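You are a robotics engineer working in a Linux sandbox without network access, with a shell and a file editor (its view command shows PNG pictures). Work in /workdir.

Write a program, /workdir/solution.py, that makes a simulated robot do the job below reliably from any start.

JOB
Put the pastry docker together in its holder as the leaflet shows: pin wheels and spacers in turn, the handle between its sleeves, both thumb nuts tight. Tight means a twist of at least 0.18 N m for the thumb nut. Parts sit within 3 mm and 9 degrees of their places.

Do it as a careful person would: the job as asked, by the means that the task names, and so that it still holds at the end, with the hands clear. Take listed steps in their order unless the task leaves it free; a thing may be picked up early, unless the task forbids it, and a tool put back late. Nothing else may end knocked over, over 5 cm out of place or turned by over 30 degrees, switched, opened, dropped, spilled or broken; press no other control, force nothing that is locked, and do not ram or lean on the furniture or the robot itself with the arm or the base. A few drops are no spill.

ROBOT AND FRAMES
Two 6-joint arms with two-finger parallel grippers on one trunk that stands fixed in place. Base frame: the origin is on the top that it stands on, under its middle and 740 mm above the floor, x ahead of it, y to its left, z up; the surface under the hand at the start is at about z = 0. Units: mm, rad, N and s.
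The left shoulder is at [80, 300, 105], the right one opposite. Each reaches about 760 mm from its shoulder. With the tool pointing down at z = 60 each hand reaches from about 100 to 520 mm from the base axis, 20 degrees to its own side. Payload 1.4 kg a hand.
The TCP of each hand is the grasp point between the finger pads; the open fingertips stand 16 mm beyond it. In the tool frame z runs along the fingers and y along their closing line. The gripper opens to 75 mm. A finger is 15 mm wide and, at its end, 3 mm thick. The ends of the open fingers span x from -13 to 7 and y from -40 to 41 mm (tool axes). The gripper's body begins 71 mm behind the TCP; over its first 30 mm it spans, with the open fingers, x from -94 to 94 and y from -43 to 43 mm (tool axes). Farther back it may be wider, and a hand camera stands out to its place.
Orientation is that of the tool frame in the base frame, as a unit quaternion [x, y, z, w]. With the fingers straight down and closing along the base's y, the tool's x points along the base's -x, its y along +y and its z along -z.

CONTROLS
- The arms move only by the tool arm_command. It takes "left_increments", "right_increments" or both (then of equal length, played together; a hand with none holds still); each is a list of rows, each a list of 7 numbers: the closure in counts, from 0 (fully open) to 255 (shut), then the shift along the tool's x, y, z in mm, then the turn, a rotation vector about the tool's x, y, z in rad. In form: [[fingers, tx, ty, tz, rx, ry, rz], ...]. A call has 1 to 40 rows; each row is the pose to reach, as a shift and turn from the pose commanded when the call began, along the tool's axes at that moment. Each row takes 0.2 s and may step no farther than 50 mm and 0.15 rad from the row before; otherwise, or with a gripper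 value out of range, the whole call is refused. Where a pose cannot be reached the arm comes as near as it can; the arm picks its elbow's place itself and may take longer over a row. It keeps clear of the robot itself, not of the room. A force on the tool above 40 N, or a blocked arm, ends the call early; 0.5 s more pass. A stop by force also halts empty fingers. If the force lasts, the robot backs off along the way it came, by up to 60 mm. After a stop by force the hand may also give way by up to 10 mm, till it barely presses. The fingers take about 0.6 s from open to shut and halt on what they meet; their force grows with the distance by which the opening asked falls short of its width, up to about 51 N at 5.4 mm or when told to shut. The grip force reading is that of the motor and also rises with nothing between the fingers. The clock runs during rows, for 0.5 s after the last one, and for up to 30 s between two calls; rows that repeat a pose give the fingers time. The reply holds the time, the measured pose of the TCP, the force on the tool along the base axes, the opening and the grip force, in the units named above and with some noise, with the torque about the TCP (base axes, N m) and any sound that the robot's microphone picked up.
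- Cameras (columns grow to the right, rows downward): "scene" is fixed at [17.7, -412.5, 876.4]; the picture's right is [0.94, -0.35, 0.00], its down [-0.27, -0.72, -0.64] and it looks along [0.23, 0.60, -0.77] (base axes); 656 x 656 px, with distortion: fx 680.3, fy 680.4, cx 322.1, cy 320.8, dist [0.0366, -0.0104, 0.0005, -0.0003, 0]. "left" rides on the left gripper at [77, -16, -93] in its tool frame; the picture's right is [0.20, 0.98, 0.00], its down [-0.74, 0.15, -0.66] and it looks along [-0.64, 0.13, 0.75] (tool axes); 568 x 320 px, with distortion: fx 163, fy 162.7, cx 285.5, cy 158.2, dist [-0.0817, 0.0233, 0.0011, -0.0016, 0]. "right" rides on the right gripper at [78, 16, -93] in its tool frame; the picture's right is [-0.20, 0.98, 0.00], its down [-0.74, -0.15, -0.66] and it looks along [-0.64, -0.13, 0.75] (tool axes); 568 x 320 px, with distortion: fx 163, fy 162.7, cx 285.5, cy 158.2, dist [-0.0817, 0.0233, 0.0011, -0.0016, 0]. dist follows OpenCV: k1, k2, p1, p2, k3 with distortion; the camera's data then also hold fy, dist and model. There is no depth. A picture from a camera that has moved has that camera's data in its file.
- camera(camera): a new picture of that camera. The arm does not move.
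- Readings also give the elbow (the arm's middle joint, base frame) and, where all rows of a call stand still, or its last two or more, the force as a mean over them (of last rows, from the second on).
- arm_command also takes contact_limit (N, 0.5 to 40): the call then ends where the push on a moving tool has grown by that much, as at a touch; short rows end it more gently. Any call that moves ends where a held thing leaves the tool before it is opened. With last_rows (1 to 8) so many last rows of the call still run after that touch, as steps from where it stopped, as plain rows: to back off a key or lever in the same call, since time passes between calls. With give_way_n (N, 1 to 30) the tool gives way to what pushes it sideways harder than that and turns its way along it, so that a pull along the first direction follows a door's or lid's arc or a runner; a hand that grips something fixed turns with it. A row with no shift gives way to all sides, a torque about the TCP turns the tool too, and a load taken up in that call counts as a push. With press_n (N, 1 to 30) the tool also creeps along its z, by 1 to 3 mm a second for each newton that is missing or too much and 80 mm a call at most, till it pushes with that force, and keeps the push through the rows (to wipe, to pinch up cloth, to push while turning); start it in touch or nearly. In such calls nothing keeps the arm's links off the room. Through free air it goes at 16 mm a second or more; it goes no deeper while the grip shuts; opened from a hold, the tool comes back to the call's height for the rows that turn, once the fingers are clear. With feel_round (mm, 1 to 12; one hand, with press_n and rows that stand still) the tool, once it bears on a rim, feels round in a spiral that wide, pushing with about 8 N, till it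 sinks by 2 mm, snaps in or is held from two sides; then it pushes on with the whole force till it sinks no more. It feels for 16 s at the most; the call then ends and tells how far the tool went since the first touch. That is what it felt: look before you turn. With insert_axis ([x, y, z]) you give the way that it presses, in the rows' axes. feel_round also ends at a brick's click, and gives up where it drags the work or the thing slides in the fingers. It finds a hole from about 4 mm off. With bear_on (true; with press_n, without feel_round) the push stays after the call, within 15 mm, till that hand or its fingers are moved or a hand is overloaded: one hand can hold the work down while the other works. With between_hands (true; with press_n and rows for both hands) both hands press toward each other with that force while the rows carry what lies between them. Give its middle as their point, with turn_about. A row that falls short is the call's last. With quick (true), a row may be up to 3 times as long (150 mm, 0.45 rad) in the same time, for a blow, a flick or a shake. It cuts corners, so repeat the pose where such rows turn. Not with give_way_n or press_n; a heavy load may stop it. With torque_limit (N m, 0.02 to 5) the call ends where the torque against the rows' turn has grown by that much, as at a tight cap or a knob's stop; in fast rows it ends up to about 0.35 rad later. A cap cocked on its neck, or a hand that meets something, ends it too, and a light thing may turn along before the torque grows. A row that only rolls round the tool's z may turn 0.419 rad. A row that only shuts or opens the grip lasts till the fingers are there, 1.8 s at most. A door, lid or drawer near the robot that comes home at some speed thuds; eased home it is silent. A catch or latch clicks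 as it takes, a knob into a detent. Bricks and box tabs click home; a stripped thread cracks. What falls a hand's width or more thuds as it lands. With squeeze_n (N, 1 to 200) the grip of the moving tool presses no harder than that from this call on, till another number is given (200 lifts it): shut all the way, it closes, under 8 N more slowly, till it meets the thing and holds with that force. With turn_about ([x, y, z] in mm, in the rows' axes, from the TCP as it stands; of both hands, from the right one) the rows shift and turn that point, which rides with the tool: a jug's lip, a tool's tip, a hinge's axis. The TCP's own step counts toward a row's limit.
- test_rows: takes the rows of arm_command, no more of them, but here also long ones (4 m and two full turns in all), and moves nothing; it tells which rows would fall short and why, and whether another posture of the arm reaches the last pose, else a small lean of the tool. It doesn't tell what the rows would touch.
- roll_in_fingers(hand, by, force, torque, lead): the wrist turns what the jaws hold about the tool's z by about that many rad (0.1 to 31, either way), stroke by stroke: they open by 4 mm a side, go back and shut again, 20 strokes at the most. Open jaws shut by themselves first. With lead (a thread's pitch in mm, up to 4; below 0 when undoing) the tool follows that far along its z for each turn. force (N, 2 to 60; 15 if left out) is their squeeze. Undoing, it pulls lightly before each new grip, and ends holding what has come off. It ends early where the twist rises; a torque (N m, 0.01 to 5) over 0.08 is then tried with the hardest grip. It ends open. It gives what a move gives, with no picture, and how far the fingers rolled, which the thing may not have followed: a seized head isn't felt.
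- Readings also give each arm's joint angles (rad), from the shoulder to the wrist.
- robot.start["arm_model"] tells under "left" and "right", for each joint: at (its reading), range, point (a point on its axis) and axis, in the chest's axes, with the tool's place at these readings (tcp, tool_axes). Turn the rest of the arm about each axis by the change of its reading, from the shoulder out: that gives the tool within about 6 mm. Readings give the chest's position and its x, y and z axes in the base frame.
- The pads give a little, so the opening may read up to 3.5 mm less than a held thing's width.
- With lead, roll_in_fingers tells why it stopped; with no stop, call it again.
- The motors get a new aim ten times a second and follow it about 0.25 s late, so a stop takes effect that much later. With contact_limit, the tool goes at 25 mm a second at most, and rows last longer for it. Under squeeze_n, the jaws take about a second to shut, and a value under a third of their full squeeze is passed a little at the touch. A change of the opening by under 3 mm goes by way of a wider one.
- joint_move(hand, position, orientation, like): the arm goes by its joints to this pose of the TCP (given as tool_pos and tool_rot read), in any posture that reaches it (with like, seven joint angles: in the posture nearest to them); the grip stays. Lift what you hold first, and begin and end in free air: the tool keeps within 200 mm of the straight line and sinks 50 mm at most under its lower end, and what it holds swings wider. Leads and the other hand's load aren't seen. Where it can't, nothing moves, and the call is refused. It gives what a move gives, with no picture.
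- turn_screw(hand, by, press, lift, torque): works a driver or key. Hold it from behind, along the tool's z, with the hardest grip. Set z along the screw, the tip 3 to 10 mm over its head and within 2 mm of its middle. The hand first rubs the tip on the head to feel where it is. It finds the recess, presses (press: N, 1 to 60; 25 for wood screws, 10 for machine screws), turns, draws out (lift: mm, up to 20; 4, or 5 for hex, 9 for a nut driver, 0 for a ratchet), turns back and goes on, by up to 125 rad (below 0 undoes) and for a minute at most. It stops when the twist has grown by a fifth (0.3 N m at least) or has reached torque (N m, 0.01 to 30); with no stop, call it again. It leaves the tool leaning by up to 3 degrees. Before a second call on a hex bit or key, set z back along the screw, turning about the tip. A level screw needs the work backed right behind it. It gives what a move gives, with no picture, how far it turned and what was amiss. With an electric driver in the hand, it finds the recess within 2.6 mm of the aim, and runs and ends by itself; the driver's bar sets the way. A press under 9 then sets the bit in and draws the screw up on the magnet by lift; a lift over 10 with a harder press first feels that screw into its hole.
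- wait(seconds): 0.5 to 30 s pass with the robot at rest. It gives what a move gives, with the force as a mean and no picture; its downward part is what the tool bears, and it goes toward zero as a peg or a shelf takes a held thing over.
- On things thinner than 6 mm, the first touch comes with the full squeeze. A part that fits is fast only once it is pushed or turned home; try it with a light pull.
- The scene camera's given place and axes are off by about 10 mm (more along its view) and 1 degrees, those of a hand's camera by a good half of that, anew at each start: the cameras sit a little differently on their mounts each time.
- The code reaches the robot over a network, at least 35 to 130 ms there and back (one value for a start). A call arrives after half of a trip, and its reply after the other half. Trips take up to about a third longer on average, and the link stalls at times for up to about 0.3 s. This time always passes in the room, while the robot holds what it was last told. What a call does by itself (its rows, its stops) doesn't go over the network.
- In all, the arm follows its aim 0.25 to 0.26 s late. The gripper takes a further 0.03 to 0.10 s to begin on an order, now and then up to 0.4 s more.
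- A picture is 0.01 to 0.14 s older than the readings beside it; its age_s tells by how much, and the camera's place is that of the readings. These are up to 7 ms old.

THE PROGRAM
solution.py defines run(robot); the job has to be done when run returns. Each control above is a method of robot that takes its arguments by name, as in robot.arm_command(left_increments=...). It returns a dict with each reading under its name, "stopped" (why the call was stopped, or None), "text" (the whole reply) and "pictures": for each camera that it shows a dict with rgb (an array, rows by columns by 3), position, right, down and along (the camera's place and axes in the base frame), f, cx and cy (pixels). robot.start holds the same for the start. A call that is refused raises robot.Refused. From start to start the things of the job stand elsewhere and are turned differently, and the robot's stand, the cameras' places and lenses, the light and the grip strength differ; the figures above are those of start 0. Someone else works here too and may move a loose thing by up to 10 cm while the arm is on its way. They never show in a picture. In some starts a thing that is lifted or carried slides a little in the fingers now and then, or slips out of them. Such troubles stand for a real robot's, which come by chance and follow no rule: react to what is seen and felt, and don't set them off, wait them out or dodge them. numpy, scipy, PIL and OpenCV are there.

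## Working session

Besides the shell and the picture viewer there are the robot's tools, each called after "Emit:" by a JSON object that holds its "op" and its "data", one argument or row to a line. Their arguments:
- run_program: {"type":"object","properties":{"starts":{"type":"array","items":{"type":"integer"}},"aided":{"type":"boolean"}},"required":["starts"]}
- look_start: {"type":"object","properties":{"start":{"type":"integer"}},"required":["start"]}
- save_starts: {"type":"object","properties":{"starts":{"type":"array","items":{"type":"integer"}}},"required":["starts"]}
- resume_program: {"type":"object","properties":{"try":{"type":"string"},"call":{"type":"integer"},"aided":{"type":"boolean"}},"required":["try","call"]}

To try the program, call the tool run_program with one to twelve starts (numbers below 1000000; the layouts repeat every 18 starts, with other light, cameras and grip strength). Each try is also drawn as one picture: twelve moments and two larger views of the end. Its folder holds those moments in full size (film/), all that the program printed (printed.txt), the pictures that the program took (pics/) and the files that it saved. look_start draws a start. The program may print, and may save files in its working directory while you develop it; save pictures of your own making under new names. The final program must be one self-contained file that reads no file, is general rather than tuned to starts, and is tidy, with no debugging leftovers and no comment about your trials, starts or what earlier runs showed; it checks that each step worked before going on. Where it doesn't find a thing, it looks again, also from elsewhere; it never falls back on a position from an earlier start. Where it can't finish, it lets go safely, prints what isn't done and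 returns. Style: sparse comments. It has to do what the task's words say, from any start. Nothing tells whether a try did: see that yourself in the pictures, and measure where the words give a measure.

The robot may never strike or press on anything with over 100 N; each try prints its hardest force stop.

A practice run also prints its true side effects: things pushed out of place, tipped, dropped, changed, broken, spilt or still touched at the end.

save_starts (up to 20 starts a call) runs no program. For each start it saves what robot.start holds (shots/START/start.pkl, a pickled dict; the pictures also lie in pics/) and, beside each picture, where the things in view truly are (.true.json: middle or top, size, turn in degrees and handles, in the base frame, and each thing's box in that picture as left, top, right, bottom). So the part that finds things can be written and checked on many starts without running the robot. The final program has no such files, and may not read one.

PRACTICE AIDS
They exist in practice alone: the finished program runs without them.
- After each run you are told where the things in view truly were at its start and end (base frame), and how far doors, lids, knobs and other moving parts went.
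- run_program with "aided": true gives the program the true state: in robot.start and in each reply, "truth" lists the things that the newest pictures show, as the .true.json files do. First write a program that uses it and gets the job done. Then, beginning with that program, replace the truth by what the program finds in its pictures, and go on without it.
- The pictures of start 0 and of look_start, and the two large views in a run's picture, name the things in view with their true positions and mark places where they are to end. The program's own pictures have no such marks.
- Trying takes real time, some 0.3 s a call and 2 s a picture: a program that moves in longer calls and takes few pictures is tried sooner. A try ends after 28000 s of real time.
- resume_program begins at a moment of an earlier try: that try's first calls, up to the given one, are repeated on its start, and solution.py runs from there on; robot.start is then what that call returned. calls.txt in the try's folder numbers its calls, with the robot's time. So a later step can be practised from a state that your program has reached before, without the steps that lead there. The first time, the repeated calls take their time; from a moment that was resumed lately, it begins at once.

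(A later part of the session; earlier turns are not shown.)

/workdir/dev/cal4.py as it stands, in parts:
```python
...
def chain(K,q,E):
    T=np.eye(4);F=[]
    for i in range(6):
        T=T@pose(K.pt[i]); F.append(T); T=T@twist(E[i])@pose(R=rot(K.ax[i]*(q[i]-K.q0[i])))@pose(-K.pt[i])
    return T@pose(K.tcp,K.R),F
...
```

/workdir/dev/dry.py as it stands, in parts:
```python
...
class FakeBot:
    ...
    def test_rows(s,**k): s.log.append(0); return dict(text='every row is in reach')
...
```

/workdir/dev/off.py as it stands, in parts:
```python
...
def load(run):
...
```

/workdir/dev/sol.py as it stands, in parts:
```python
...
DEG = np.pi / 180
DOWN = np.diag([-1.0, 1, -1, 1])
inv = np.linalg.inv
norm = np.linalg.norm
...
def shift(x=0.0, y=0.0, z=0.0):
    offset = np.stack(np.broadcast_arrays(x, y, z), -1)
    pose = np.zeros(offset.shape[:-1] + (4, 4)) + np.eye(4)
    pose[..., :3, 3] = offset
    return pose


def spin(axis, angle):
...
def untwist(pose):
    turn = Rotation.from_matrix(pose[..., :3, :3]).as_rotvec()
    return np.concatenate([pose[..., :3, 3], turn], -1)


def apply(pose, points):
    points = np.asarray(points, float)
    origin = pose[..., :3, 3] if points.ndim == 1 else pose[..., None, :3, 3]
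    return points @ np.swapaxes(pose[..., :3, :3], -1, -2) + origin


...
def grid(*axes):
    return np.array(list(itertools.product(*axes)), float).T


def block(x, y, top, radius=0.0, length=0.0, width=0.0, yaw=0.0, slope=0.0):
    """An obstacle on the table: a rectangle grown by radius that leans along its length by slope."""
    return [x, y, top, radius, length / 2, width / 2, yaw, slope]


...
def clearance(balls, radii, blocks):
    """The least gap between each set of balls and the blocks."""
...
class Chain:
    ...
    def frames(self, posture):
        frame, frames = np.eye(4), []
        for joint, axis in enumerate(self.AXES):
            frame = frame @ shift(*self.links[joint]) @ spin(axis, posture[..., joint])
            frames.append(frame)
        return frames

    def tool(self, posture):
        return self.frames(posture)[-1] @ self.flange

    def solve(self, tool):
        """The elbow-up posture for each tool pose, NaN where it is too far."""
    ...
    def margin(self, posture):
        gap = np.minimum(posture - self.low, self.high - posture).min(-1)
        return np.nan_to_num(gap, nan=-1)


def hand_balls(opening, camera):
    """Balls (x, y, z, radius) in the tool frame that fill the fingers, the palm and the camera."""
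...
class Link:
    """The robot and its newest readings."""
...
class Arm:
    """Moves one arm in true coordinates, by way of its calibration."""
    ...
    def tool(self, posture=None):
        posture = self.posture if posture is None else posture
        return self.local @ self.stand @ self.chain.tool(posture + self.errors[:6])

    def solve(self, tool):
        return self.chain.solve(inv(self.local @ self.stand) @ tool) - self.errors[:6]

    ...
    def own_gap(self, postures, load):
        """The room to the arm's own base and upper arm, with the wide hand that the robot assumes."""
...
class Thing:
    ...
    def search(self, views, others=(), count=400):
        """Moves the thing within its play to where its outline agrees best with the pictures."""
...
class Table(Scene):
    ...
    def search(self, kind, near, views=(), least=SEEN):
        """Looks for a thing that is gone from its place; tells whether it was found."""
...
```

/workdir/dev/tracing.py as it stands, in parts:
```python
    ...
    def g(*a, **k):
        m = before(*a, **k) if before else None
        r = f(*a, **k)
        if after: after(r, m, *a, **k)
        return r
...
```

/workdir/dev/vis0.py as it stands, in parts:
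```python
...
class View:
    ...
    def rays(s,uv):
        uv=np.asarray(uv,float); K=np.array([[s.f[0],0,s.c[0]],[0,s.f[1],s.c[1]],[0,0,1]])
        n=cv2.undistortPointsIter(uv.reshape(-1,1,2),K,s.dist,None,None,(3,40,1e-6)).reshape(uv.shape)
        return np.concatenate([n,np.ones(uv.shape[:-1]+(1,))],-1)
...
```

View /workdir/v/a.png

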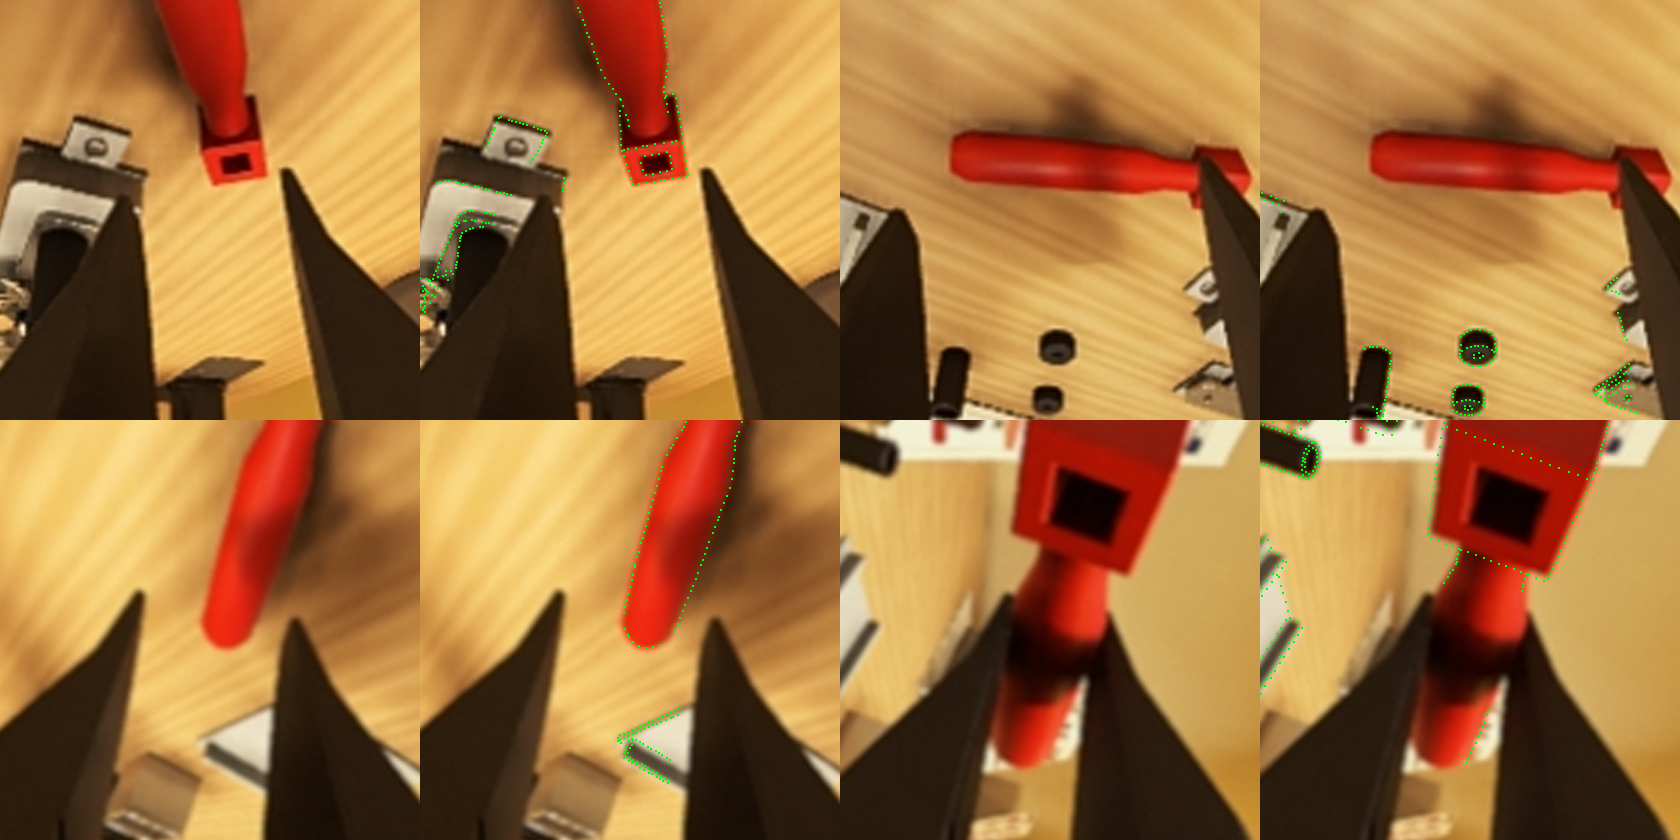

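```bash
cd /workdir; ls dev runs | head -150 | tr '\n' ' '; echo; cat dev/t24.py; cat dev/ed.py dev/ck.py dev/t36.py dev/t30.py
```

```text
dev: D4.pkl G.pkl __pycache__ arm1.py ba.py ba0.pkl ba1.pkl ba2.py cal1.py cal12.pkl cal2.py cal3.py cal4.py ck.py crops.py d1.py dry.py e1.py e10.py e11.py e12.py e13.py e14.py e2.py e3.py e4.py e5.py e6.py e7.py e8.py e9.py ed.py fing0.py fing1.py harness.py kin0.py lay.py lk.py mont.py off.py ortho0.py p1.py p2.py p3.py p4.py probe_lib.py r1.py r2.py r3.py r4.py r5.py resume.py sol.py t1.py t10.py t11.py t12.py t13.py t14.py t15.py t16.py t17.py t18.py t19.py t2.py t20.py t21.py t22.py t23.py t24.py t25.py t26.py t27.py t3.py t30.py t31.py t32.py t33.py t34.py t35.py t36.py t37.py t38.py t39.py t4.py t5.py t6.py t7.py t8.py t9.py tail.py tracing.py vis0.py  runs: 002_start1 003_start12 004_start12 005_start12 006_start12 006_start9 007_start12 008_start12 009_start12 010_start12 011_start12 012_start12 013_start12 014_start12 015_start12 016_start12 017_start12 018_start12 019_start12 020_start12 021_start12 022_start0 022_start1 023_start2 023_start3 023_start4 023_start5 023_start6 023_start7 023_start8 023_start9 024_start1 024_start10 024_start11 024_start12 024_start13 024_start17 024_start5 024_start8 024_start9 025_start1 025_start12 026_start1 027_start18 027_start19 027_start20 027_start21 027_start22 027_start23 027_start24 027_start25 027_start26 027_start27 027_start28 
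from off import *
import re
r,arms,_,_=load('26.1'); R=pickle.load(open(r.dir+'/rays.pkl','rb'))
good=[];edge=[]
for side,way,t in R:
    a=arms[side]
    if 'every row' in t: good+=[(side,q) for q in way[4:]]; continue
    m=re.search(r'\(row (\d+): ([^;]*); short by ([\d.]+)',t)
    if not m or 'body' not in m.group(2): print(t[:200]); continue
    i=int(m.group(1))-1
    if i<5: continue
    good+=[(side,q) for q in way[4:i]]
    s=min(float(m.group(3))/8,1); edge.append((side,way[i]*(1-s)+way[i-1]*s))
print(len(good),len(edge)); pickle.dump((good,edge),open('/tmp/edge.pkl','wb'))
for side,q in edge[::3]:
    a=arms[side]; T=a.chain.tool(q); F=a.chain.frames(q); b=a.chain.base
    hb=hand_balls(40,a.drawn_mount[:3,3]); P=apply(T,hb[:,:3]); rr=norm(P[:,:2]-b[:2],axis=1)-hb[:,3]; k=rr.argmin()
    print(side[0],np.degrees(q).round(),'tcp r %.0f z %.0f'%(norm(T[:2,3]-b[:2]),T[2,3]),'gap %.0f'%a.gap(q[None],[],40)[0],'nearest',hb[k].round(),'r %.0f z %.0f'%(rr[k],P[k,2]))
print(a.chain.links,a.chain.flange[:3,3])
def sub(p,a,b,n=1):
    import glob; p=glob.glob('/workdir/src/'+p+'_*.py')[0]
    s=open(p).read(); assert a in s,(p,a); open(p,'w').write(s.replace(a,b) if n==0 else s.replace(a,b,n))
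def between(p,a,b,new):
    import glob; p=glob.glob('/workdir/src/'+p+'_*.py')[0]
    s=open(p).read(); i=s.index(a); j=s.index(b,i) if b else len(s); open(p,'w').write(s[:i]+new+s[j:])
from off import *
import re,json
exec(open('/workdir/dev/harness.py').read())
NM={'docker frame':'frame','pin wheel':'wheel','spacer ring':'spacer','long sleeve':'sleeve','docker handle':'handle','cheek plate':'plate','thumb nut':'nut'}
def truth(s):
    T={}
    for f in glob.glob(f'/workdir/shots/{s%18}/pics/*.true.json'):
        for t in json.load(open(f))['things']: T[(t['name'],tuple(np.round(t['centre'])))]=t
    return [(NM.get(n,n),np.array(c)) for n,c in T]
def getjob(run,name='0'):
    J=restore(rundir(run)+f'/ck_{name}.pkl',None); T=J.table
    if hasattr(T,'fixed'): T.leaflets=[b for b in T.fixed if b[2]>99]; T.clutter=[b for b in T.fixed if b[2]<=99]
    for t in T.things: t.__dict__.setdefault('doubted',False)
    J.__dict__.setdefault('stranded',None)
    return J
if __name__=='__main__':
  for run in sys.argv[1:]:
    J=getjob(run); tr=truth(int(run.split('.')[1])); print(run,'fixed',[np.round(b[:6]).tolist() for b in J.table.leaflets if b[2]>99])
    for t in J.table.things:
        d=min([norm(c[:2]-t.middle[:2]) for k,c in tr if k==t.kind],default=-1)
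        if d>22: print('   odd',t.kind,t.middle,round(t.support,2))
    for k,c in tr:
        if k in COUNTS and min([norm(c[:2]-t.middle[:2]) for t in J.table.things if k==t.kind],default=99)>22: print('   miss',k,c)
from ck import *
import sol
def desc(arm,tool):
    q=arm.solve(tool); return '%s t%.0f q%s'%(arm.side[0],np.degrees(np.arccos(-tool[2,2])),np.degrees(q).round().astype(int))
def fixjob(run):
    J=getjob(run,'survey' if run.startswith('24') else '0'); T=J.table
    for a in T.arms: a.failures=[]
    if not hasattr(T,'footings'): T.footings=[block(*arm.chain.base[:2], 20, 0, 72, 200) for arm in T.arms]
    J.lay_out(); return J
def bring(J,parts,place,out):
    """plans till the part is at its place; returns list of moves or None"""
    T=J.table; moves=[]; rests=[a.rest for a in T.arms]
    for k in range(4):
        mv=J.plan(parts,place)
        if mv is None: moves=None; break
        part,arm,tool,stop=mv; parts=[part]
        T.active=arm; hold=inv(part.pose)@tool; B=T.obstacles(arm,[part])
        if part.kind in ROUND: hold=spin(Z,np.arctan2(hold[X,Y],hold[Y,Y]))@hold
        sc,tools,strokes=rate_places(arm,stop,hold[None],B); b=sc[0].argmax(); pk=rate(arm,tool[None],[HOVER,30,0],B,OPENINGS[part.kind])[0]
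        moves.append((pk,sc[0,b]))
        out.append('  %-6s %s %s %.0f | %s %.0f st%d %s'%(place.kind,part.middle[:2].round(),desc(arm,tool),pk,desc(arm,tools[0,b]),sc[0,b],strokes[0,b],'' if stop is place else 'RELAY %s %.0f'%(stop.pose[:3,3],np.degrees(heading(stop.pose)))))
        part.pose=stop.pose
        if stop is not place and stop.pose[2,3]>40: arm.rest=arm.solve(tools[0,b])
        if stop is place: part.landmark=False; break
    else: moves=None
    for a,r in zip(T.arms,rests): a.rest=r
    return moves
def room(J,out):
    for part in J.loose(*set(WIDTHS)-{'frame'}):
        last=J.last_step(part); later=[Thing(p.kind,p.pose,None) for p in J.places[:last]]
        mv=J.plan([part],J.places[last],later)
        if mv is None: out.append('  room FAIL %s %s'%(part.kind,part.middle))
        elif mv[3].base is None: out.append('  room: %s %s -> %s %s'%(part.kind,part.middle,mv[3].pose[:2,3],desc(mv[1],mv[2]))); part.pose=mv[3].pose
if __name__=='__main__':
  V='-v' in sys.argv
  for run in [a for a in sys.argv[1:] if a!='-v']:
    J=fixjob(run); T=J.table; t=time.time(); out=[]; room(J,out); t1=time.time()-t; sc=[]
    for place in J.places:
        o=[]; m=bring(J,J.loose(place.kind),place,o)
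        if m is None: o.append('  FAIL '+place.kind)
        if V or m is None or len(m)>1 or min(m[0])<6: out+=o
        if m: sc.append('%.0f/%.0f'%m[-1])
    print(run,'holder',J.places[0].pose[:2,3],'%.0fs %.0fs'%(t1,time.time()-t),' '.join(sc)); print('\n'.join(out))
from ck import *
from collections import Counter
def reasons(arm,tools,heights,blocks,opening):
    """for each tool: the first limiting reason"""
    tools=tools.reshape(-1,4,4); P=arm.solve(shift(z=np.reshape(heights,(-1,1))+3)@tools)
    hand=hand_balls(opening,arm.drawn_mount[:3,3]); low=(apply(tools,hand[:,:3])[...,Z]-hand[:,3]).min(-1)+min(heights)
    m=arm.chain.margin(P).min(0); out=[]
    for i in np.flatnonzero((m>0.02)&(low>-.5)):
        own=arm.own_gap(P[:,i],None).min(); og=arm.own_gap; arm.own_gap=lambda p,l:np.full(len(p),60.)
        g=[arm.gap(P[:,i],[b],opening).min() for b in blocks]; del arm.own_gap
        j=int(np.argmin(g)); out.append((min(g[j],own+20),g[j],own,m[i],np.round(blocks[j][:4]).tolist(),np.degrees(P[-1,i]).round(),np.degrees(np.arccos(-tools[i,2,2])).round()))
    return sorted(out,key=lambda o:-o[0])
if __name__=='__main__':
    J=getjob(sys.argv[1],sys.argv[2]); T=J.table; place=J.places[J.done]
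    for part in J.loose(place.kind):
        print(part.kind,part.middle)
        costs,grips=map(np.array,zip(*GRIPS[part.kind]))
        for arm in T.arms:
            R=reasons(arm,part.pose@turns(part.kind)@grips[:,None],[HOVER,30,0],T.obstacles(arm,[part]),OPENINGS[part.kind])
            print(arm.side,len(R))
            for r in R[:6]: print('   gap %.0f own %.0f m %.2f'%r[1:4],*r[4:])
```

```bash
cd /workdir; cat dev/harness.py dev/tracing.py dev/r2.py build.sh; ls runs/034_start42 runs/026_start1
```

```text
# ---- development harness (not part of the final program)
import pickle, time, traceback, sys, os
np.set_printoptions(precision=1, suppress=True, linewidth=200)
cv2.setNumThreads(1)
class Logged:
    def __init__(s, robot):
        s.robot, s.start, s.Refused = robot, robot.start, robot.Refused
        s.log = [('start', {}, s.strip(robot.start))]; s.last = robot.start; s.truth = robot.start.get('truth')
    def strip(s, r):
        r = dict(r)
        if r.get('pictures'): r['pictures'] = {k: {a: b for a, b in p.items() if a != 'rgb'} for k, p in r['pictures'].items()}
        return r
    def __getattr__(s, name):
        if name.startswith('__'): raise AttributeError(name)
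        def call(**k):
            try: r = getattr(s.robot, name)(**k)
            except s.Refused as e:
                s.log.append((name, k, {'refused': str(e)})); raise
            s.log.append((name, k, s.strip(r)))
            if 'left_tool_pos' in r: s.last = r
            return r
        return call
    def save(s): pickle.dump(s.log, open('log.pkl', 'wb'))
def logged(f):
    def run(robot):
        r = Logged(robot)
        try: f(r)
        finally: r.save()
    return run
class Pk(pickle.Pickler):
    def persistent_id(s, o):
        if isinstance(o, Logged): return ('robot', 0)
        if isinstance(o, type) and o.__module__ == Job.__module__ and globals().get(o.__name__) is o: return ('cls', o.__name__)
        if isinstance(o, Shape):
            for k, v in SHAPES.items():
                if v is o: return ('shape', k)
def checkpoint(job, name):
    t = job.table; tips, t.tips = t.tips, []
    t.link.reply = {k: v for k, v in t.link.reply.items() if k != 'pictures'}
    with open(f'ck_{name}.pkl', 'wb') as f: Pk(f).dump(job)
    t.tips = tips
def restore(path, robot):
    class U(pickle.Unpickler):
        def persistent_load(s, p): return robot if p[0] == 'robot' else globals()[p[1]] if p[0] == 'cls' else SHAPES[p[1]]
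    return U(open(path, 'rb')).load()
def now(job): return '[%d %.0fs]' % (len(job.table.link.robot.log) - 1 + BASE[0], job.table.link.reply['time'])
BASE = [0]
# ---- tracing
JOB = []; OUT = []
def say(*a):
    OUT.append(now(JOB[0]) + ' ' + ' '.join(str(x) for x in a)); open('trace.txt', 'a').write(OUT[-1] + '\n')
def qs(arm): return '%s%s' % (arm.side[0], np.degrees(arm.posture).round().astype(int).tolist())
def wrap(cls, name, before=None, after=None):
    f = cls.__dict__[name]; static = isinstance(f, staticmethod); f = f.__func__ if static else f
    def g(*a, **k):
        m = before(*a, **k) if before else None
        r = f(*a, **k)
        if after: after(r, m, *a, **k)
        return r
    setattr(cls, name, staticmethod(g) if static else g)
_init = Setback.__init__
def _sb(s, *a):
    _init(s, *a); fr = traceback.extract_stack()[:-1]
    if JOB: say('SETBACK', a[0], '<', '<'.join(f.name for f in fr[::-1] if f.name != 'g')[:70])
Setback.__init__ = _sb
LOOKS = []
def after_look(view, m, T, arm, doubt=False):
    d = untwist(inv(arm.stand @ arm.chain.tool(arm.posture + arm.errors[:6])) @ arm.tool()); s = ''
    if arm.load is not None:
        e = untwist(inv(m) @ arm.load.pose); s = 'load %s %.2f d%s %s w%.1f' % (arm.load.kind, arm.load.support, (arm.load.pose[:3, :3] @ e[:3]), np.degrees(e[3:]).round(), arm.opening)
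    J = JOB[0]
    if J.frame in view.sightings: s += ' frame %s' % (lambda e: '%s %s' % (e[:3], np.degrees(e[3:])))(untwist(inv(J.frame.anchor) @ J.frame.pose))
    say('  look', qs(arm), 'fix', d[:3], 'n%d' % len(view.sightings), s)
    LOOKS.append(dict(call=len(T.link.robot.log) - 1 + BASE[0], side=arm.side, pose=view.pose, mount=arm.mount, tool=arm.tool(), opening=arm.opening, load=arm.load and (arm.load.kind, arm.load.pose), things=[(t.kind, t.pose, t.landmark) for t in T.things]))
wrap(Table, 'look', lambda T, arm, doubt=False: arm.load and arm.load.pose, after_look)
wrap(Table, 'refind', lambda T, t, v: t.middle, lambda r, m, T, t, v: say('  refind', t.kind, r, '%.2f' % t.support, t.middle - m))
wrap(Table, 'search', lambda T, k, near, v=(), least=0: say("SEARCH", k, near), lambda r, m, T, *a, **kw: say('FOUND', r, T.things[-1].kind, T.things[-1].middle, T.things[-1].pose[2, :3], '%.2f' % T.things[-1].support))
wrap(Table, 'survey', None, lambda r, m, T: say('survey', T.missing(), np.round(T.sides), ' '.join('%s%.0f' % (t.kind[:2], t.support * 100) for t in T.things)))
wrap(Job, 'pick', lambda J, arm, part, tool: say('pick', part.kind, part.middle, arm.side, 'tilt %.0f' % np.degrees(np.arccos(-tool[2, 2]))), lambda r, m, J, arm, part, tool: say('  picked w%.1f' % arm.opening))
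wrap(Job, 'set_down', lambda J, arm, stop: say('set_down', stop.kind, stop.pose[:3, 3]))
wrap(Job, "unblock", lambda J, p: say("unblock", p.kind))
wrap(Job, "enter", lambda J, p, pl: say("  enter", p.kind))
wrap(Job, 'hold_out', lambda J, arm, stop: say('hold_out', stop.pose[:3, 3]))
wrap(Arm, 'sink', lambda a, g, *x: (a.over(g), len(a.link.robot.log)), lambda r, m, a, g, h, *x: say('  sink %.1f -> %.1f (aim %.1f)' % (m[0], r, h), x, (a.tool() - g)[:2, 3], 'n%d' % (len(a.link.robot.log) - m[1]), 'rz %.1f' % a.read_pose[2, 3], 'F', a.reading('contact_force'), 'w%.1f' % a.opening))
wrap(Job, 'approach', None, lambda r, m, arm, place, goal, off: say('  approach', np.round(off, 1), (arm.tool() - r)[:2, 3]))
wrap(Job, 'lower', None, lambda r, m, J, arm, goal: say('  lowered', (arm.tool() - goal)[:3, 3]))
wrap(Job, 'screw', lambda J, p: say('screw'), lambda r, m, J, p: say('  screwed %.2f' % p.turned))
wrap(Arm, 'swing', None, lambda r, m, a, axis, home, angle, *x, **k: None if k.get('quick') else say('  swing %.0f/%.0f' % (np.degrees(untwist(a.tool() @ inv(home))[5]), np.degrees(angle)), 'dz %.1f' % (a.tool() - home)[2, 3], 'rz %.1f' % a.read_pose[2, 3], 'T %.2f' % a.reading('wrist_torque')[2], 'w%.1f' % a.opening, (r or '')[:40]))
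wrap(Job, 'confirm', None, lambda r, m, J, place: say('  confirm', place.kind, '%.2f' % place.part.support))
def before_mount(J, place):
    say('=== step', J.done, place.kind); checkpoint(J, str(J.done))
wrap(Job, 'mount', before_mount)
_cmd = Arm.command
def _c(a, *x, **k):
    r = _cmd(a, *x, **k)
    for l in a.link.reply['text'].split('\n'):
        if JOB and ('out of reach' in l or 'heard' in l): say('NOTE', l[:160])
    return r
Arm.command = _c
def finish(robot):
    pickle.dump(LOOKS, open('looks.pkl', 'wb')); J = JOB[0]
    heard = [(i + BASE[0], x['text'].split('heard:')[1].split('\n')[0][:30]) for i, (n, k, x) in enumerate(robot.log) if 'heard:' in x.get('text', '')]
    print('done', J.done, now(J), 'cpu %.0f' % time.process_time(), 'heard', heard[:8]); print('\n'.join([l[:90] for l in OUT if 'SETBACK' in l][-4:]))
_run = run; _ji = Job.__init__
def _j(s, robot): _ji(s, robot); JOB.append(s)
Job.__init__ = _j
@logged
def run(robot):
    try: _run(robot)
    except Exception: traceback.print_exc(file=sys.stdout)
    finally: finish(robot)
#!/bin/bash
# usage: build.sh [final | tail.py]   -> dev/sol.py always; solution.py = sources (+ harness + trace + tail)
cd /workdir; cat src/[a-z]_*.py > dev/sol.py
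if [ "$1" = final ]; then cp dev/sol.py solution.py; elif [ -n "$1" ]; then cat dev/sol.py dev/harness.py dev/tracing.py $1 > solution.py; fi
runs/026_start1:
calls.txt
film
film.png
log.pkl
pics
printed.txt
rays.pkl
solution.py

runs/034_start42:
calls.txt
ck_0.pkl
ck_1.pkl
ck_2.pkl
ck_3.pkl
ck_4.pkl
ck_5.pkl
ck_6.pkl
ck_7.pkl
ck_8.pkl
film
film.png
log.pkl
looks.pkl
pics
printed.txt
solution.py
trace.txt
```

```bash
cd /workdir/dev; python3 t30.py 34.42 8; grep -n "" ../runs/034_start42/trace.txt | sed -n '/step 8/,+25p' | cut -c1-170; python3 - <<'E'
import pickle
L=pickle.load(open('/workdir/runs/034_start42/log.pkl','rb'))
n=0
for i,(nm,k,r) in enumerate(L):
    if nm=='test_rows' and 'fall short' in r['text']:
        print(i,r['text'][:700]); n+=1
        if n>3: break
E
tail -40 ../runs/026_start1/solution.py
```

```text
spacer [117.4 364.3   6. ]
left 81
   gap 11 own -13 m 0.16 [60.0, 300.0, 20.0, 0.0] [ 17. -21.  59. -29.   6. -32.] 12.0
   gap 11 own -15 m 0.12 [60.0, 300.0, 20.0, 0.0] [ 10.  -1.  53. -27.  11. -23.] 28.0
   gap 6 own -17 m 0.13 [60.0, 300.0, 20.0, 0.0] [  0.  -5.  57. -28.  13. -28.] 28.0
   gap -2 own -19 m 0.11 [60.0, 300.0, 20.0, 0.0] [ 54.   5.  47. -25.  -3.   5.] 28.0
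   gap 17 own -22 m 0.12 [60.0, 300.0, 20.0, 0.0] [ 19.   2.  50. -26.   8. -17.] 28.0
   gap 15 own -23 m 0.20 [60.0, 300.0, 20.0, 0.0] [ 36. -40.  63. -29.  -4. -37.] 6.0
right 0
116:[308 495s] === step 8 spacer
117:[308 495s] pick spacer [117.4 364.3   6. ] left tilt 28
118:[309 511s] NOTE left hand out of reach, approached as far as the arm can: row 16 (row 16: the arm would meet the robot's body; short by 7.0 mm and 0.035 rad)
119:[311 512s]   look l[9, -10, 43, -10, 11, -22] fix [-1.5  0.5 -0.6] n2 
120:[311 512s]   refind spacer True 0.56 [-0.2 -0.  -0. ]
121:[312 512s] SETBACK there is no room at the spacer < pick<fetch<advance<mount<work<run<run<run<<module><_run_code<_run_modu
122:[313 513s] pick spacer [117.3 364.2   6. ] left tilt 28
123:[314 536s] NOTE left hand out of reach, approached as far as the arm can: row 3 (row 3: the arm would meet the robot's body; short by 4.0 mm and 0.087 rad)
124:[316 537s]   look l[3, -12, 45, -9, 12, -26] fix [-1.2  0.7 -0.5] n2 
125:[316 537s]   refind spacer True 0.52 [-0.2  0.   0. ]
126:[317 537s] SETBACK there is no room at the spacer < pick<fetch<advance<mount<work<run<run<run<<module><_run_code<_run_modu
127:[318 538s] unblock spacer
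128:[318 538s] SETBACK no way was found to take the spacer < fetch<advance<mount<work<run<run<run<<module><_run_code<_run_module_as
129:[319 540s] pick spacer [117.2 364.4   6. ] left tilt 28
130:[322 552s]   look l[10, -9, 44, -9, 11, -23] fix [-1.3  0.7 -0.6] n2 
131:[322 552s]   refind spacer True 0.58 [-0.3  0.   0. ]
132:[323 552s] SETBACK there is no room at the spacer < pick<fetch<advance<mount<work<run<run<run<<module><_run_code<_run_modu
133:[324 553s] pick spacer [116.7 364.5   6. ] left tilt 12
134:[325 570s] NOTE left hand out of reach, approached as far as the arm can: row 9 (row 9: the arm would meet the robot's body; short by 8.0 mm and 0.035 rad)
135:[327 571s]   look l[17, -26, 46, -11, 6, -34] fix [-0.6  0.5 -0.4] n2 
136:[327 571s]   refind spacer True 0.68 [-0.1 -0.1  0. ]
137:[328 571s] SETBACK there is no room at the spacer < pick<fetch<advance<mount<work<run<run<run<<module><_run_code<_run_modu
138:[329 573s] pick spacer [116.3 364.2   6. ] left tilt 28
139:[330 598s] NOTE left hand out of reach, approached as far as the arm can: row 9 (row 9: the arm would meet the robot's body; short by 5.0 mm and 0.035 rad)
140:[332 599s]   look l[1, -15, 46, -10, 13, -29] fix [-0.9  0.8 -0.4] n2 
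141:[332 599s]   refind spacer True 0.61 [0.1 0.  0. ]
85 left hand would fall short: row 3, 4, 5, 6 (row 3: the arm would meet the robot's body; short by 19.0 mm and 0.035 rad; no clear posture reaches the last pose from here; it does with the tool turned by [-0.244, 0.07, 0.052] rad about the base axes)
312 left hand would fall short: row 3, 4, 5, 6 (row 3: the arm would meet the robot's body; short by 12.0 mm and 0.0 rad; no clear posture reaches the last pose from here; it does with the tool turned by [-0.227, 0.07, 0.122] rad about the base axes)
317 left hand would fall short: row 1, 2, 3, 4, 5, 6 (row 1: the arm would meet the robot's body; short by 13.0 mm and 0.017 rad; no clear posture reaches the last pose from here; it does with the tool turned by [-0.192, 0.122, 0.122] rad about the base axes)
323 left hand would fall short: row 3, 4, 5, 6 (row 3: the arm would meet the robot's body; short by 13.0 mm and 0.0 rad; no clear posture reaches the last pose from here; it does with the tool turned by [-0.227, 0.07, 0.122] rad about the base axes)
    if J.frame in view.sightings: s += ' frame %s' % (lambda e: '%s %s' % (e[:3], np.degrees(e[3:])))(untwist(inv(J.frame.anchor) @ J.frame.pose))
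    say('  look', qs(arm), 'fix', d[:3], 'n%d' % len(view.sightings), s)
    LOOKS.append(dict(call=len(T.link.robot.log) - 1 + BASE[0], side=arm.side, pose=view.pose, mount=arm.mount, tool=arm.tool(), opening=arm.opening, load=arm.load and (arm.load.kind, arm.load.pose), things=[(t.kind, t.pose, t.landmark) for t in T.things]))
wrap(Table, 'look', lambda T, arm: arm.load and arm.load.pose, after_look)
wrap(Table, 'refind', lambda T, t, v: t.middle, lambda r, m, T, t, v: say('  refind', t.kind, r, '%.2f' % t.support, t.middle - m))
wrap(Table, 'search', lambda T, k, near, v=(): say('SEARCH', k, near), lambda r, m, T, *a: say('FOUND', T.things[-1].kind, T.things[-1].middle, T.things[-1].pose[2, :3], '%.2f' % T.things[-1].support))
wrap(Table, 'survey', None, lambda r, m, T: say('survey', T.missing(), np.round(T.sides), ' '.join('%s%.0f' % (t.kind[:2], t.support * 100) for t in T.things)))
wrap(Job, 'pick', lambda J, arm, part, tool: say('pick', part.kind, part.middle, arm.side, 'tilt %.0f' % np.degrees(np.arccos(-tool[2, 2]))), lambda r, m, J, arm, part, tool: say('  picked w%.1f' % arm.opening))
wrap(Job, 'set_down', lambda J, arm, stop: say('set_down', stop.kind, stop.pose[:3, 3]))
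wrap(Job, 'hold_out', lambda J, arm, stop: say('hold_out', stop.pose[:3, 3]))
wrap(Arm, 'press', lambda a, f, n: a.tool()[:3, 3], lambda r, m, a, f, n: say('  press', a.tool()[:3, 3] - m, 'F', a.reading('contact_force')))
wrap(Job, 'insert', None, lambda r, m, J, arm, place: say('  inserted %.1f' % (place.entry - (arm.tool() - r[0])[2, 3]), 'stroke %.0f' % np.degrees(r[1])))
wrap(Job, 'push_home', None, lambda r, m, J, arm, goal, h: say('  home', r, (arm.tool() - goal)[:3, 3], 'want %.1f' % h))
wrap(Job, 'lower', None, lambda r, m, J, arm, place, goal: say('  lowered', (arm.tool() - goal)[:3, 3]))
wrap(Arm, 'swing', None, lambda r, m, a, axis, home, angle, *x, **k: None if k.get('quick') else say('  swing %.0f/%.0f' % (np.degrees(untwist(a.tool() @ inv(home))[5]), np.degrees(angle)), 'dz %.1f' % (a.tool() - home)[2, 3], 'T %.2f' % a.reading('wrist_torque')[2], 'w%.1f' % a.opening, (r or '')[:40]))
wrap(Job, 'confirm', None, lambda r, m, J, arm, place, part: say('  confirm', place.kind, '%.2f' % J.table.things[-1].support))
def before_mount(J, place):
    say('=== step', J.done, place.kind); checkpoint(J, str(J.done))
wrap(Job, 'mount', before_mount)
def finish(robot):
    pickle.dump(LOOKS, open('looks.pkl', 'wb')); J = JOB[0]
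    heard = [(i + BASE[0], x['text'].split('heard:')[1].split('\n')[0][:30]) for i, (n, k, x) in enumerate(robot.log) if 'heard:' in x.get('text', '')]
    print('done', J.done, now(J), 'cpu %.0f' % time.process_time(), 'heard', heard[:8]); print('\n'.join([l[:110] for l in OUT if 'SETBACK' in l][-6:]))
@logged
def run(robot):
    link=Link(robot); arms=[Arm(link,s) for s in ('left','right')]; rs=np.random.default_rng(1); out=[]
    while len(out)<260:
        a=arms[len(out)%4==3]; ch=a.chain
        sw,tilt,lean,roll,z=rs.uniform(-100,80)*a.outward,rs.uniform(-30,55),rs.uniform(-35,35),rs.uniform(-112,112),rs.choice([20,20,20,60,120,180])
        T=[shift(*ch.base[:2])@spin(Z,sw*DEG)@shift(r,0,z)@spin(Y,-tilt*DEG)@spin(X,lean*DEG)@spin(Z,roll*DEG)@DOWN for r in np.arange(300,60,-8.)]
        Q=ch.solve(np.array(T)); ok=np.logical_and.accumulate(ch.margin(Q)>0.03)
        hb=hand_balls(40,a.drawn_mount[:3,3])
        if ok.sum()<8 or (apply(T[0],hb[:,:3])[:,2]-hb[:,3]).min()<0: continue
        Q=Q[ok]; way=np.vstack([np.linspace(a.posture,Q[0],6)[1:-1],Q])
        rows=[[120,*m] for m in untwist(inv(a.read_pose)@ch.tool(way)).tolist()]
        try: r=robot.test_rows(**{a.side+'_increments':rows})
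        except robot.Refused as e: r={'text':'REFUSED %s'%e}
        out.append((a.side,way,r['text']))
        if len(out)<5: print(len(way),r['text'][:700])
    pickle.dump(out,open('rays.pkl','wb'))
```

```bash
cd /workdir; cat > dev/e15.py <<'E'
@logged
def run(robot):
    link=Link(robot); arms=[Arm(link,s) for s in ('left','right')]; rs=np.random.default_rng(2); out=[]; t0=time.time()
    hb=hand_balls(40,arms[0].drawn_mount[:3,3])
    while len(out)<1100:
        a=arms[len(out)%5==4]; ch=a.chain
        sw,tilt,lean,roll,z=rs.uniform(-60,100)*a.outward,rs.uniform(-65,30),rs.uniform(-50,50),rs.uniform(-115,115),rs.choice([18,18,18,45,80,80,130,190])
        T=shift(*ch.base[:2])@spin(Z,sw*DEG)@shift(np.arange(260,30,-7.),0,z)@spin(Y,-tilt*DEG)@spin(X,lean*DEG)@spin(Z,roll*DEG)@DOWN
        Q=ch.solve(T); ok=np.logical_and.accumulate(ch.margin(Q)>0.03)
        if ok.sum()<8 or (apply(T[0],hb[:,:3])[:,2]-hb[:,3]).min()<0: continue
        Q=Q[ok]; g=a.own_gap(Q,None)
        if g[0]<15 or g.min()>-8: continue
        way=np.vstack([np.linspace(a.posture,Q[0],6)[1:-1],Q]); cl=int(rs.choice([0,112,112,180]))
        rows=[[cl,*m] for m in untwist(inv(a.read_pose)@ch.tool(way)).tolist()]
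        try: r=robot.test_rows(**{a.side+'_increments':rows})
        except robot.Refused as e: r={'text':'REFUSED %s'%e}
        out.append((a.side,way,r['text'],cl))
        if len(out)%100==0: pickle.dump(out,open('rays.pkl','wb'))
        if time.time()-t0>900: break
    pickle.dump(out,open('rays.pkl','wb')); print(len(out),time.time()-t0)
E
./build.sh dev/e15.py
```

```text
(no output)
```

Emit:
{"op": "run_program", "data": {
  "starts": [6]
}}

```text
start 6: the program ran to its end; ended at 80 s after 1100 calls; force stops 0; side effects: none; picture: runs/035_start6/film.png
truly, at the start (base frame, mm): docker frame middle [442.0, -253.0, 24.0], turned 172.0 degrees; pin wheel middle [266.0, 187.0, 7.0], turned 110.0 degrees; pin wheel middle [139.0, 180.0, 7.0], turned 127.0 degrees; spacer ring middle [363.0, 355.0, 6.0], turned 23.0 degrees; pin wheel middle [266.0, 363.0, 7.0], turned 161.0 degrees; spacer ring middle [155.0, 437.0, 6.0], turned 40.0 degrees; pin wheel middle [436.0, 336.0, 7.0], turned 169.0 degrees; spacer ring middle [332.0, 171.0, 6.0], turned 22.0 degrees; pin wheel middle [362.0, 242.0, 7.0], turned 176.0 degrees; long sleeve middle [430.0, 9.0, 24.0], turned 98.0 degrees; long sleeve middle [371.0, 12.0, 24.0], turned 125.0 degrees; docker handle middle [290.0, -240.0, 12.0], turned -159.0 degrees; cheek plate middle [403.0, 150.0, 16.0], turned -96.0 degrees; thumb nut middle [380.0, -54.0, 7.0], turned 100.0 degrees; thumb nut middle [365.0, -127.0, 7.0], turned 125.0 degrees; drying board middle [441.0, -260.0, 10.0], turned -98.0 degrees
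truly, at the end (base frame, mm): docker frame middle [442.0, -253.0, 24.0], turned 172.0 degrees; pin wheel middle [266.0, 187.0, 7.0], turned 110.0 degrees; pin wheel middle [139.0, 180.0, 7.0], turned 127.0 degrees; spacer ring middle [363.0, 355.0, 6.0], turned 23.0 degrees; pin wheel middle [266.0, 363.0, 7.0], turned 161.0 degrees; spacer ring middle [155.0, 437.0, 6.0], turned 40.0 degrees; pin wheel middle [436.0, 336.0, 7.0], turned 169.0 degrees; spacer ring middle [332.0, 171.0, 6.0], turned 22.0 degrees; pin wheel middle [362.0, 242.0, 7.0], turned 176.0 degrees; long sleeve middle [430.0, 9.0, 24.0], turned 98.0 degrees; long sleeve middle [371.0, 12.0, 24.0], turned 125.0 degrees; docker handle middle [290.0, -240.0, 12.0], turned -159.0 degrees; cheek plate middle [403.0, 150.0, 16.0], turned -96.0 degrees; thumb nut middle [380.0, -54.0, 7.0], turned 100.0 degrees; thumb nut middle [365.0, -127.0, 7.0], turned 125.0 degrees; drying board middle [441.0, -260.0, 10.0], turned -98.0 degrees
1100 617.4106407165527
```

```bash
cd /workdir/dev; cat > t40.py <<'E'
from off import *
import re
from collections import Counter
good=[];edge=[];C=Counter()
for run in ('35.6','26.1'):
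  r,arms,_,_=load(run); R=pickle.load(open(r.dir+'/rays.pkl','rb'))
  for side,way,t,*cl in R:
    a=arms[side]; cl=cl[0] if cl else 120
    if 'every row' in t: good+=[(side,way[-1],cl)]; C['all']+=1; continue
    m=re.search(r'\(row (\d+): ([^;]*); short by ([\d.]+) mm and ([\d.]+)',t)
    if not m or 'body' not in m.group(2): C[m and m.group(2) or t[:60]]+=1; continue
    i=int(m.group(1))-1
    if i<5: C['early']+=1; continue
    step=norm(a.chain.tool(way[i])[:3,3]-a.chain.tool(way[i-1])[:3,3])
    s=min(float(m.group(3))/step,1); edge.append((side,way[i]*(1-s)+way[i-1]*s,cl,float(m.group(3)),float(m.group(4)))); C['edge']+=1
print(C); pickle.dump((good,edge),open('/workdir/dev/edge.pkl','wb'))
print(Counter((round(e[3])) for e in edge).most_common(12)); print(Counter((round(e[4],2)) for e in edge).most_common(12))
for cl in (0,112,120,180):
    g=np.array([arms[s].own_gap(q[None],None)[0] for s,q,c,_,_ in edge if c==cl]); print(cl,len(g),np.percentile(g,[1,5,25,50,75,95,99]))
g=np.array([arms[s].own_gap(q[None],None)[0] for s,q,c in good]); print('good',np.percentile(g,[1,5,25,50,75,95,99]))
print(arms['left'].chain.links,arms['left'].chain.flange[:3,3],arms['left'].drawn_mount[:3,3],arms['right'].drawn_mount[:3,3])
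E
python3 t40.py
```

```text
Counter({'edge': 1240, 'all': 90, 'early': 18, 'joint 6 at its end (1 is at the shoulder)': 10, 'joint 4 at its end (1 is at the shoulder)': 2})
[(7, 194), (8, 182), (4, 180), (9, 177), (5, 170), (6, 145), (10, 107), (3, 74), (11, 9), (12, 2)]
[(0.0, 1240)]
0 260 [-21.5 -16.4  -8.6  -3.1  -0.1   3.5   7.2]
112 542 [-22.7 -18.4  -8.2  -3.2   0.1   3.4   4.7]
120 177 [-18.7 -14.8  -7.1  -3.5   0.    3.2   8.6]
180 261 [-20.7 -18.9  -9.3  -3.8   0.2   2.8   4.4]
good [-23.9 -20.9 -11.4  -0.4  24.2  60.   60. ]
[[ 60.2 300.   64. ]
 [ 20.    0.   40.9]
 [  0.    0.  264.1]
 [245.    0.   60. ]
 [  0.    0.  -73.9]
 [  0.    0.    0. ]] [ -44.1   -0.  -166.3] [ 77.1 -15.4 -93.4] [ 78.7  17.7 -92.8]
```

```bash
cd /workdir/dev; cat > t41.py <<'E'
from off import *
from scipy.optimize import least_squares
r,arms,_,_=load('35.6'); good,edge=pickle.load(open('edge.pkl','rb'))
ch=arms['left'].chain
def mir(s,q): return q*([1,1,1,1,1,1] if s=='left' else [-1,1,1,1,-1,-1])
Q=np.array([mir(s,q) for s,q,*_ in edge]); side=np.array([s=='left' for s,*_ in edge]); CL=np.array([e[2] for e in edge])
F=ch.frames(Q); T=F[5]@ch.flange; B=shift(*ch.base[:2])
a=arms['left']
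flanks = [[x, y, z, 11] for x, y, z in grid((-83, -42, 0), (-54, 54), (-72, -92)).T]
hand = np.vstack([hand_balls(75, a.drawn_mount[:3, 3]), flanks])
balls=apply(T,hand[:,:3]); x, y, z = np.moveaxis(apply(inv(F[1]), balls), -1, 0)
up=np.sqrt(x * x + y * y + (z - z.clip(0, 200)) ** 2) - hand[:, 3] - 48
cyl=np.array([clearance(balls[:,i:i+1],hand[i,3],[block(*ch.base[:2],130,50)]) for i in range(len(hand))]).T
pl=np.array([clearance(balls[:,i:i+1],hand[i,3],[block(*ch.base[:2],60,7,72,200)]) for i in range(len(hand))]).T
A=np.stack([up,cyl,pl],1); k=A.reshape(len(Q),-1).argmin(1); g=A.reshape(len(Q),-1).min(1); body,ball=np.divmod(k,len(hand))
from collections import Counter
for (b,h),n in Counter(zip(body,ball)).most_common(28):
    m=(body==b)&(ball==h); P=balls[m,h]-[*ch.base[:2],0]
    print(['up','cyl','plate'][b],hand[h].round(),n,'gap',np.percentile(g[m],[5,25,50,75,95]),'z',np.percentile(P[:,2],[5,50,95]),'az',np.percentile(np.degrees(np.arctan2(P[:,1],P[:,0])),[5,50,95]).round())
E
python3 t41.py
```

```text
up [ 82. -17. -99.  21.] 452 gap [-20.1 -13.6  -8.2  -4.3   0.7] z [ 93.3 147.5 202.9] az [-77.  19. 102.]
up [  0.  54. -72.  11.] 72 gap [-5.3 -3.1 -1.2  0.3  2.5] z [ 90.  123.7 150.3] az [-57.  22.  86.]
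up [  0.  54. -92.  11.] 48 gap [-21.2 -10.2  -6.   -3.2  -0.3] z [ 88.5 108.3 134.5] az [-43.  12.  50.]
up [  0. -54. -72.  11.] 46 gap [-5.7 -3.2 -1.4  0.3  2.8] z [ 97.4 124.3 150.2] az [-60.  -0.  69.]
plate [ 3. 40. 14.  2.] 44 gap [-9.4 -5.7 -1.9  1.7  4.4] z [11.3 49.1 65.1] az [-42.  77. 102.]
up [  0. -54. -92.  11.] 40 gap [-17.5 -11.7  -5.6  -3.9  -0.9] z [ 91.2 110.2 129.4] az [-52.  -7.  58.]
plate [  3. -40.  14.   2.] 27 gap [-5.3 -3.3 -0.1  1.9  3.6] z [14.9 48.7 61.2] az [-73.  58.  96.]
up [ -6.  50. -57.  13.] 24 gap [-3.3 -1.7  0.6  1.6  3. ] z [ 99.3 121.2 149.1] az [-42.   6.  57.]
plate [ 82. -17. -99.  21.] 22 gap [-14.6  -8.3  -6.   -2.    3.6] z [32.1 53.4 78.5] az [-97. -53.  82.]
up [ -3. -48. -43.  10.] 20 gap [-1.1  0.6  2.   2.9  3.7] z [102.  117.6 127.6] az [-60.   5.  64.]
up [ -0.  45. -29.   8.] 20 gap [-1.2 -0.4  0.5  1.5  3.4] z [101.3 112.2 137.9] az [-17.  43. 100.]
up [ -6. -50. -57.  13.] 18 gap [-3.2 -2.   0.2  2.   3.9] z [ 95.8 118.2 151.4] az [-62. -18.  52.]
plate [ -3.  48. -43.  10.] 18 gap [-10.3  -5.7  -0.9   1.2   5.9] z [56.3 60.8 65. ] az [-59.  72.  90.]
up [ -0. -45. -29.   8.] 16 gap [-2.2 -1.4  0.1  1.2  2.6] z [ 99.1 112.3 140.7] az [-59. -11.  82.]
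plate [ 4. 40.  5.  2.] 15 gap [-10.6  -6.5  -1.8   2.    3.5] z [ 8.3 48.  59.8] az [-67.  77. 106.]
up [-42. -54. -92.  11.] 14 gap [-13.2  -5.6  -3.7  -1.6  -0.4] z [103.9 113.7 137.3] az [-63.  -8.  39.]
up [  2.  42. -16.   5.] 13 gap [-1.7 -0.4  0.2  2.   2.4] z [ 93.8 105.9 121. ] az [-21.  17. 101.]
up [  2. -42. -16.   5.] 13 gap [0.  0.8 1.  2.2 3. ] z [104.2 108.9 132.8] az [-35.  20.  69.]
plate [ -6.  50. -57.  13.] 12 gap [-8.8 -4.  -0.7  1.4  6.8] z [59.2 64.3 70.5] az [-56.  72. 104.]
up [ -3.  48. -43.  10.] 11 gap [-0.1  1.6  2.4  3.3  4.1] z [ 85.5 112.5 124.3] az [-17.  45.  74.]
up [-23.  50. -57.  13.] 10 gap [-3.6 -2.1 -1.6 -0.3  0.4] z [102.5 115.3 127.3] az [14. 39. 85.]
plate [  4. -40.   5.   2.] 10 gap [-14.2  -6.7  -3.6   3.    5.1] z [12.2 44.3 59. ] az [-12.  72.  89.]
cyl [ 3. 40. 14.  2.] 10 gap [-19.5 -15.8 -11.8  -4.9  -2. ] z [ 5.4  8.5 37.7] az [-26.   4.  24.]
plate [-33. -45. -29.   8.] 9 gap [-9.3 -8.1 -3.3 -0.6  0.6] z [55.4 57.1 62.8] az [-73. -63.  72.]
plate [ -6. -50. -57.  13.] 9 gap [-9.2 -6.1 -2.  -0.4  3.9] z [52.8 63.7 69.1] az [-68.  70.  98.]
plate [-74. -50. -57.  13.] 9 gap [-8.  -6.5 -3.4 -2.3  1. ] z [30.9 64.8 71.1] az [-76. -65. -58.]
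plate [ -0.  45. -29.   8.] 9 gap [-8.6 -4.4  1.4  1.5  3.9] z [56.1 63.  66.6] az [-59.  72.  99.]
up [-23. -50. -57.  13.] 8 gap [-4.1 -2.6 -1.7 -0.6  0.6] z [ 94.  115.8 145.1] az [-52.   6.  86.]
```

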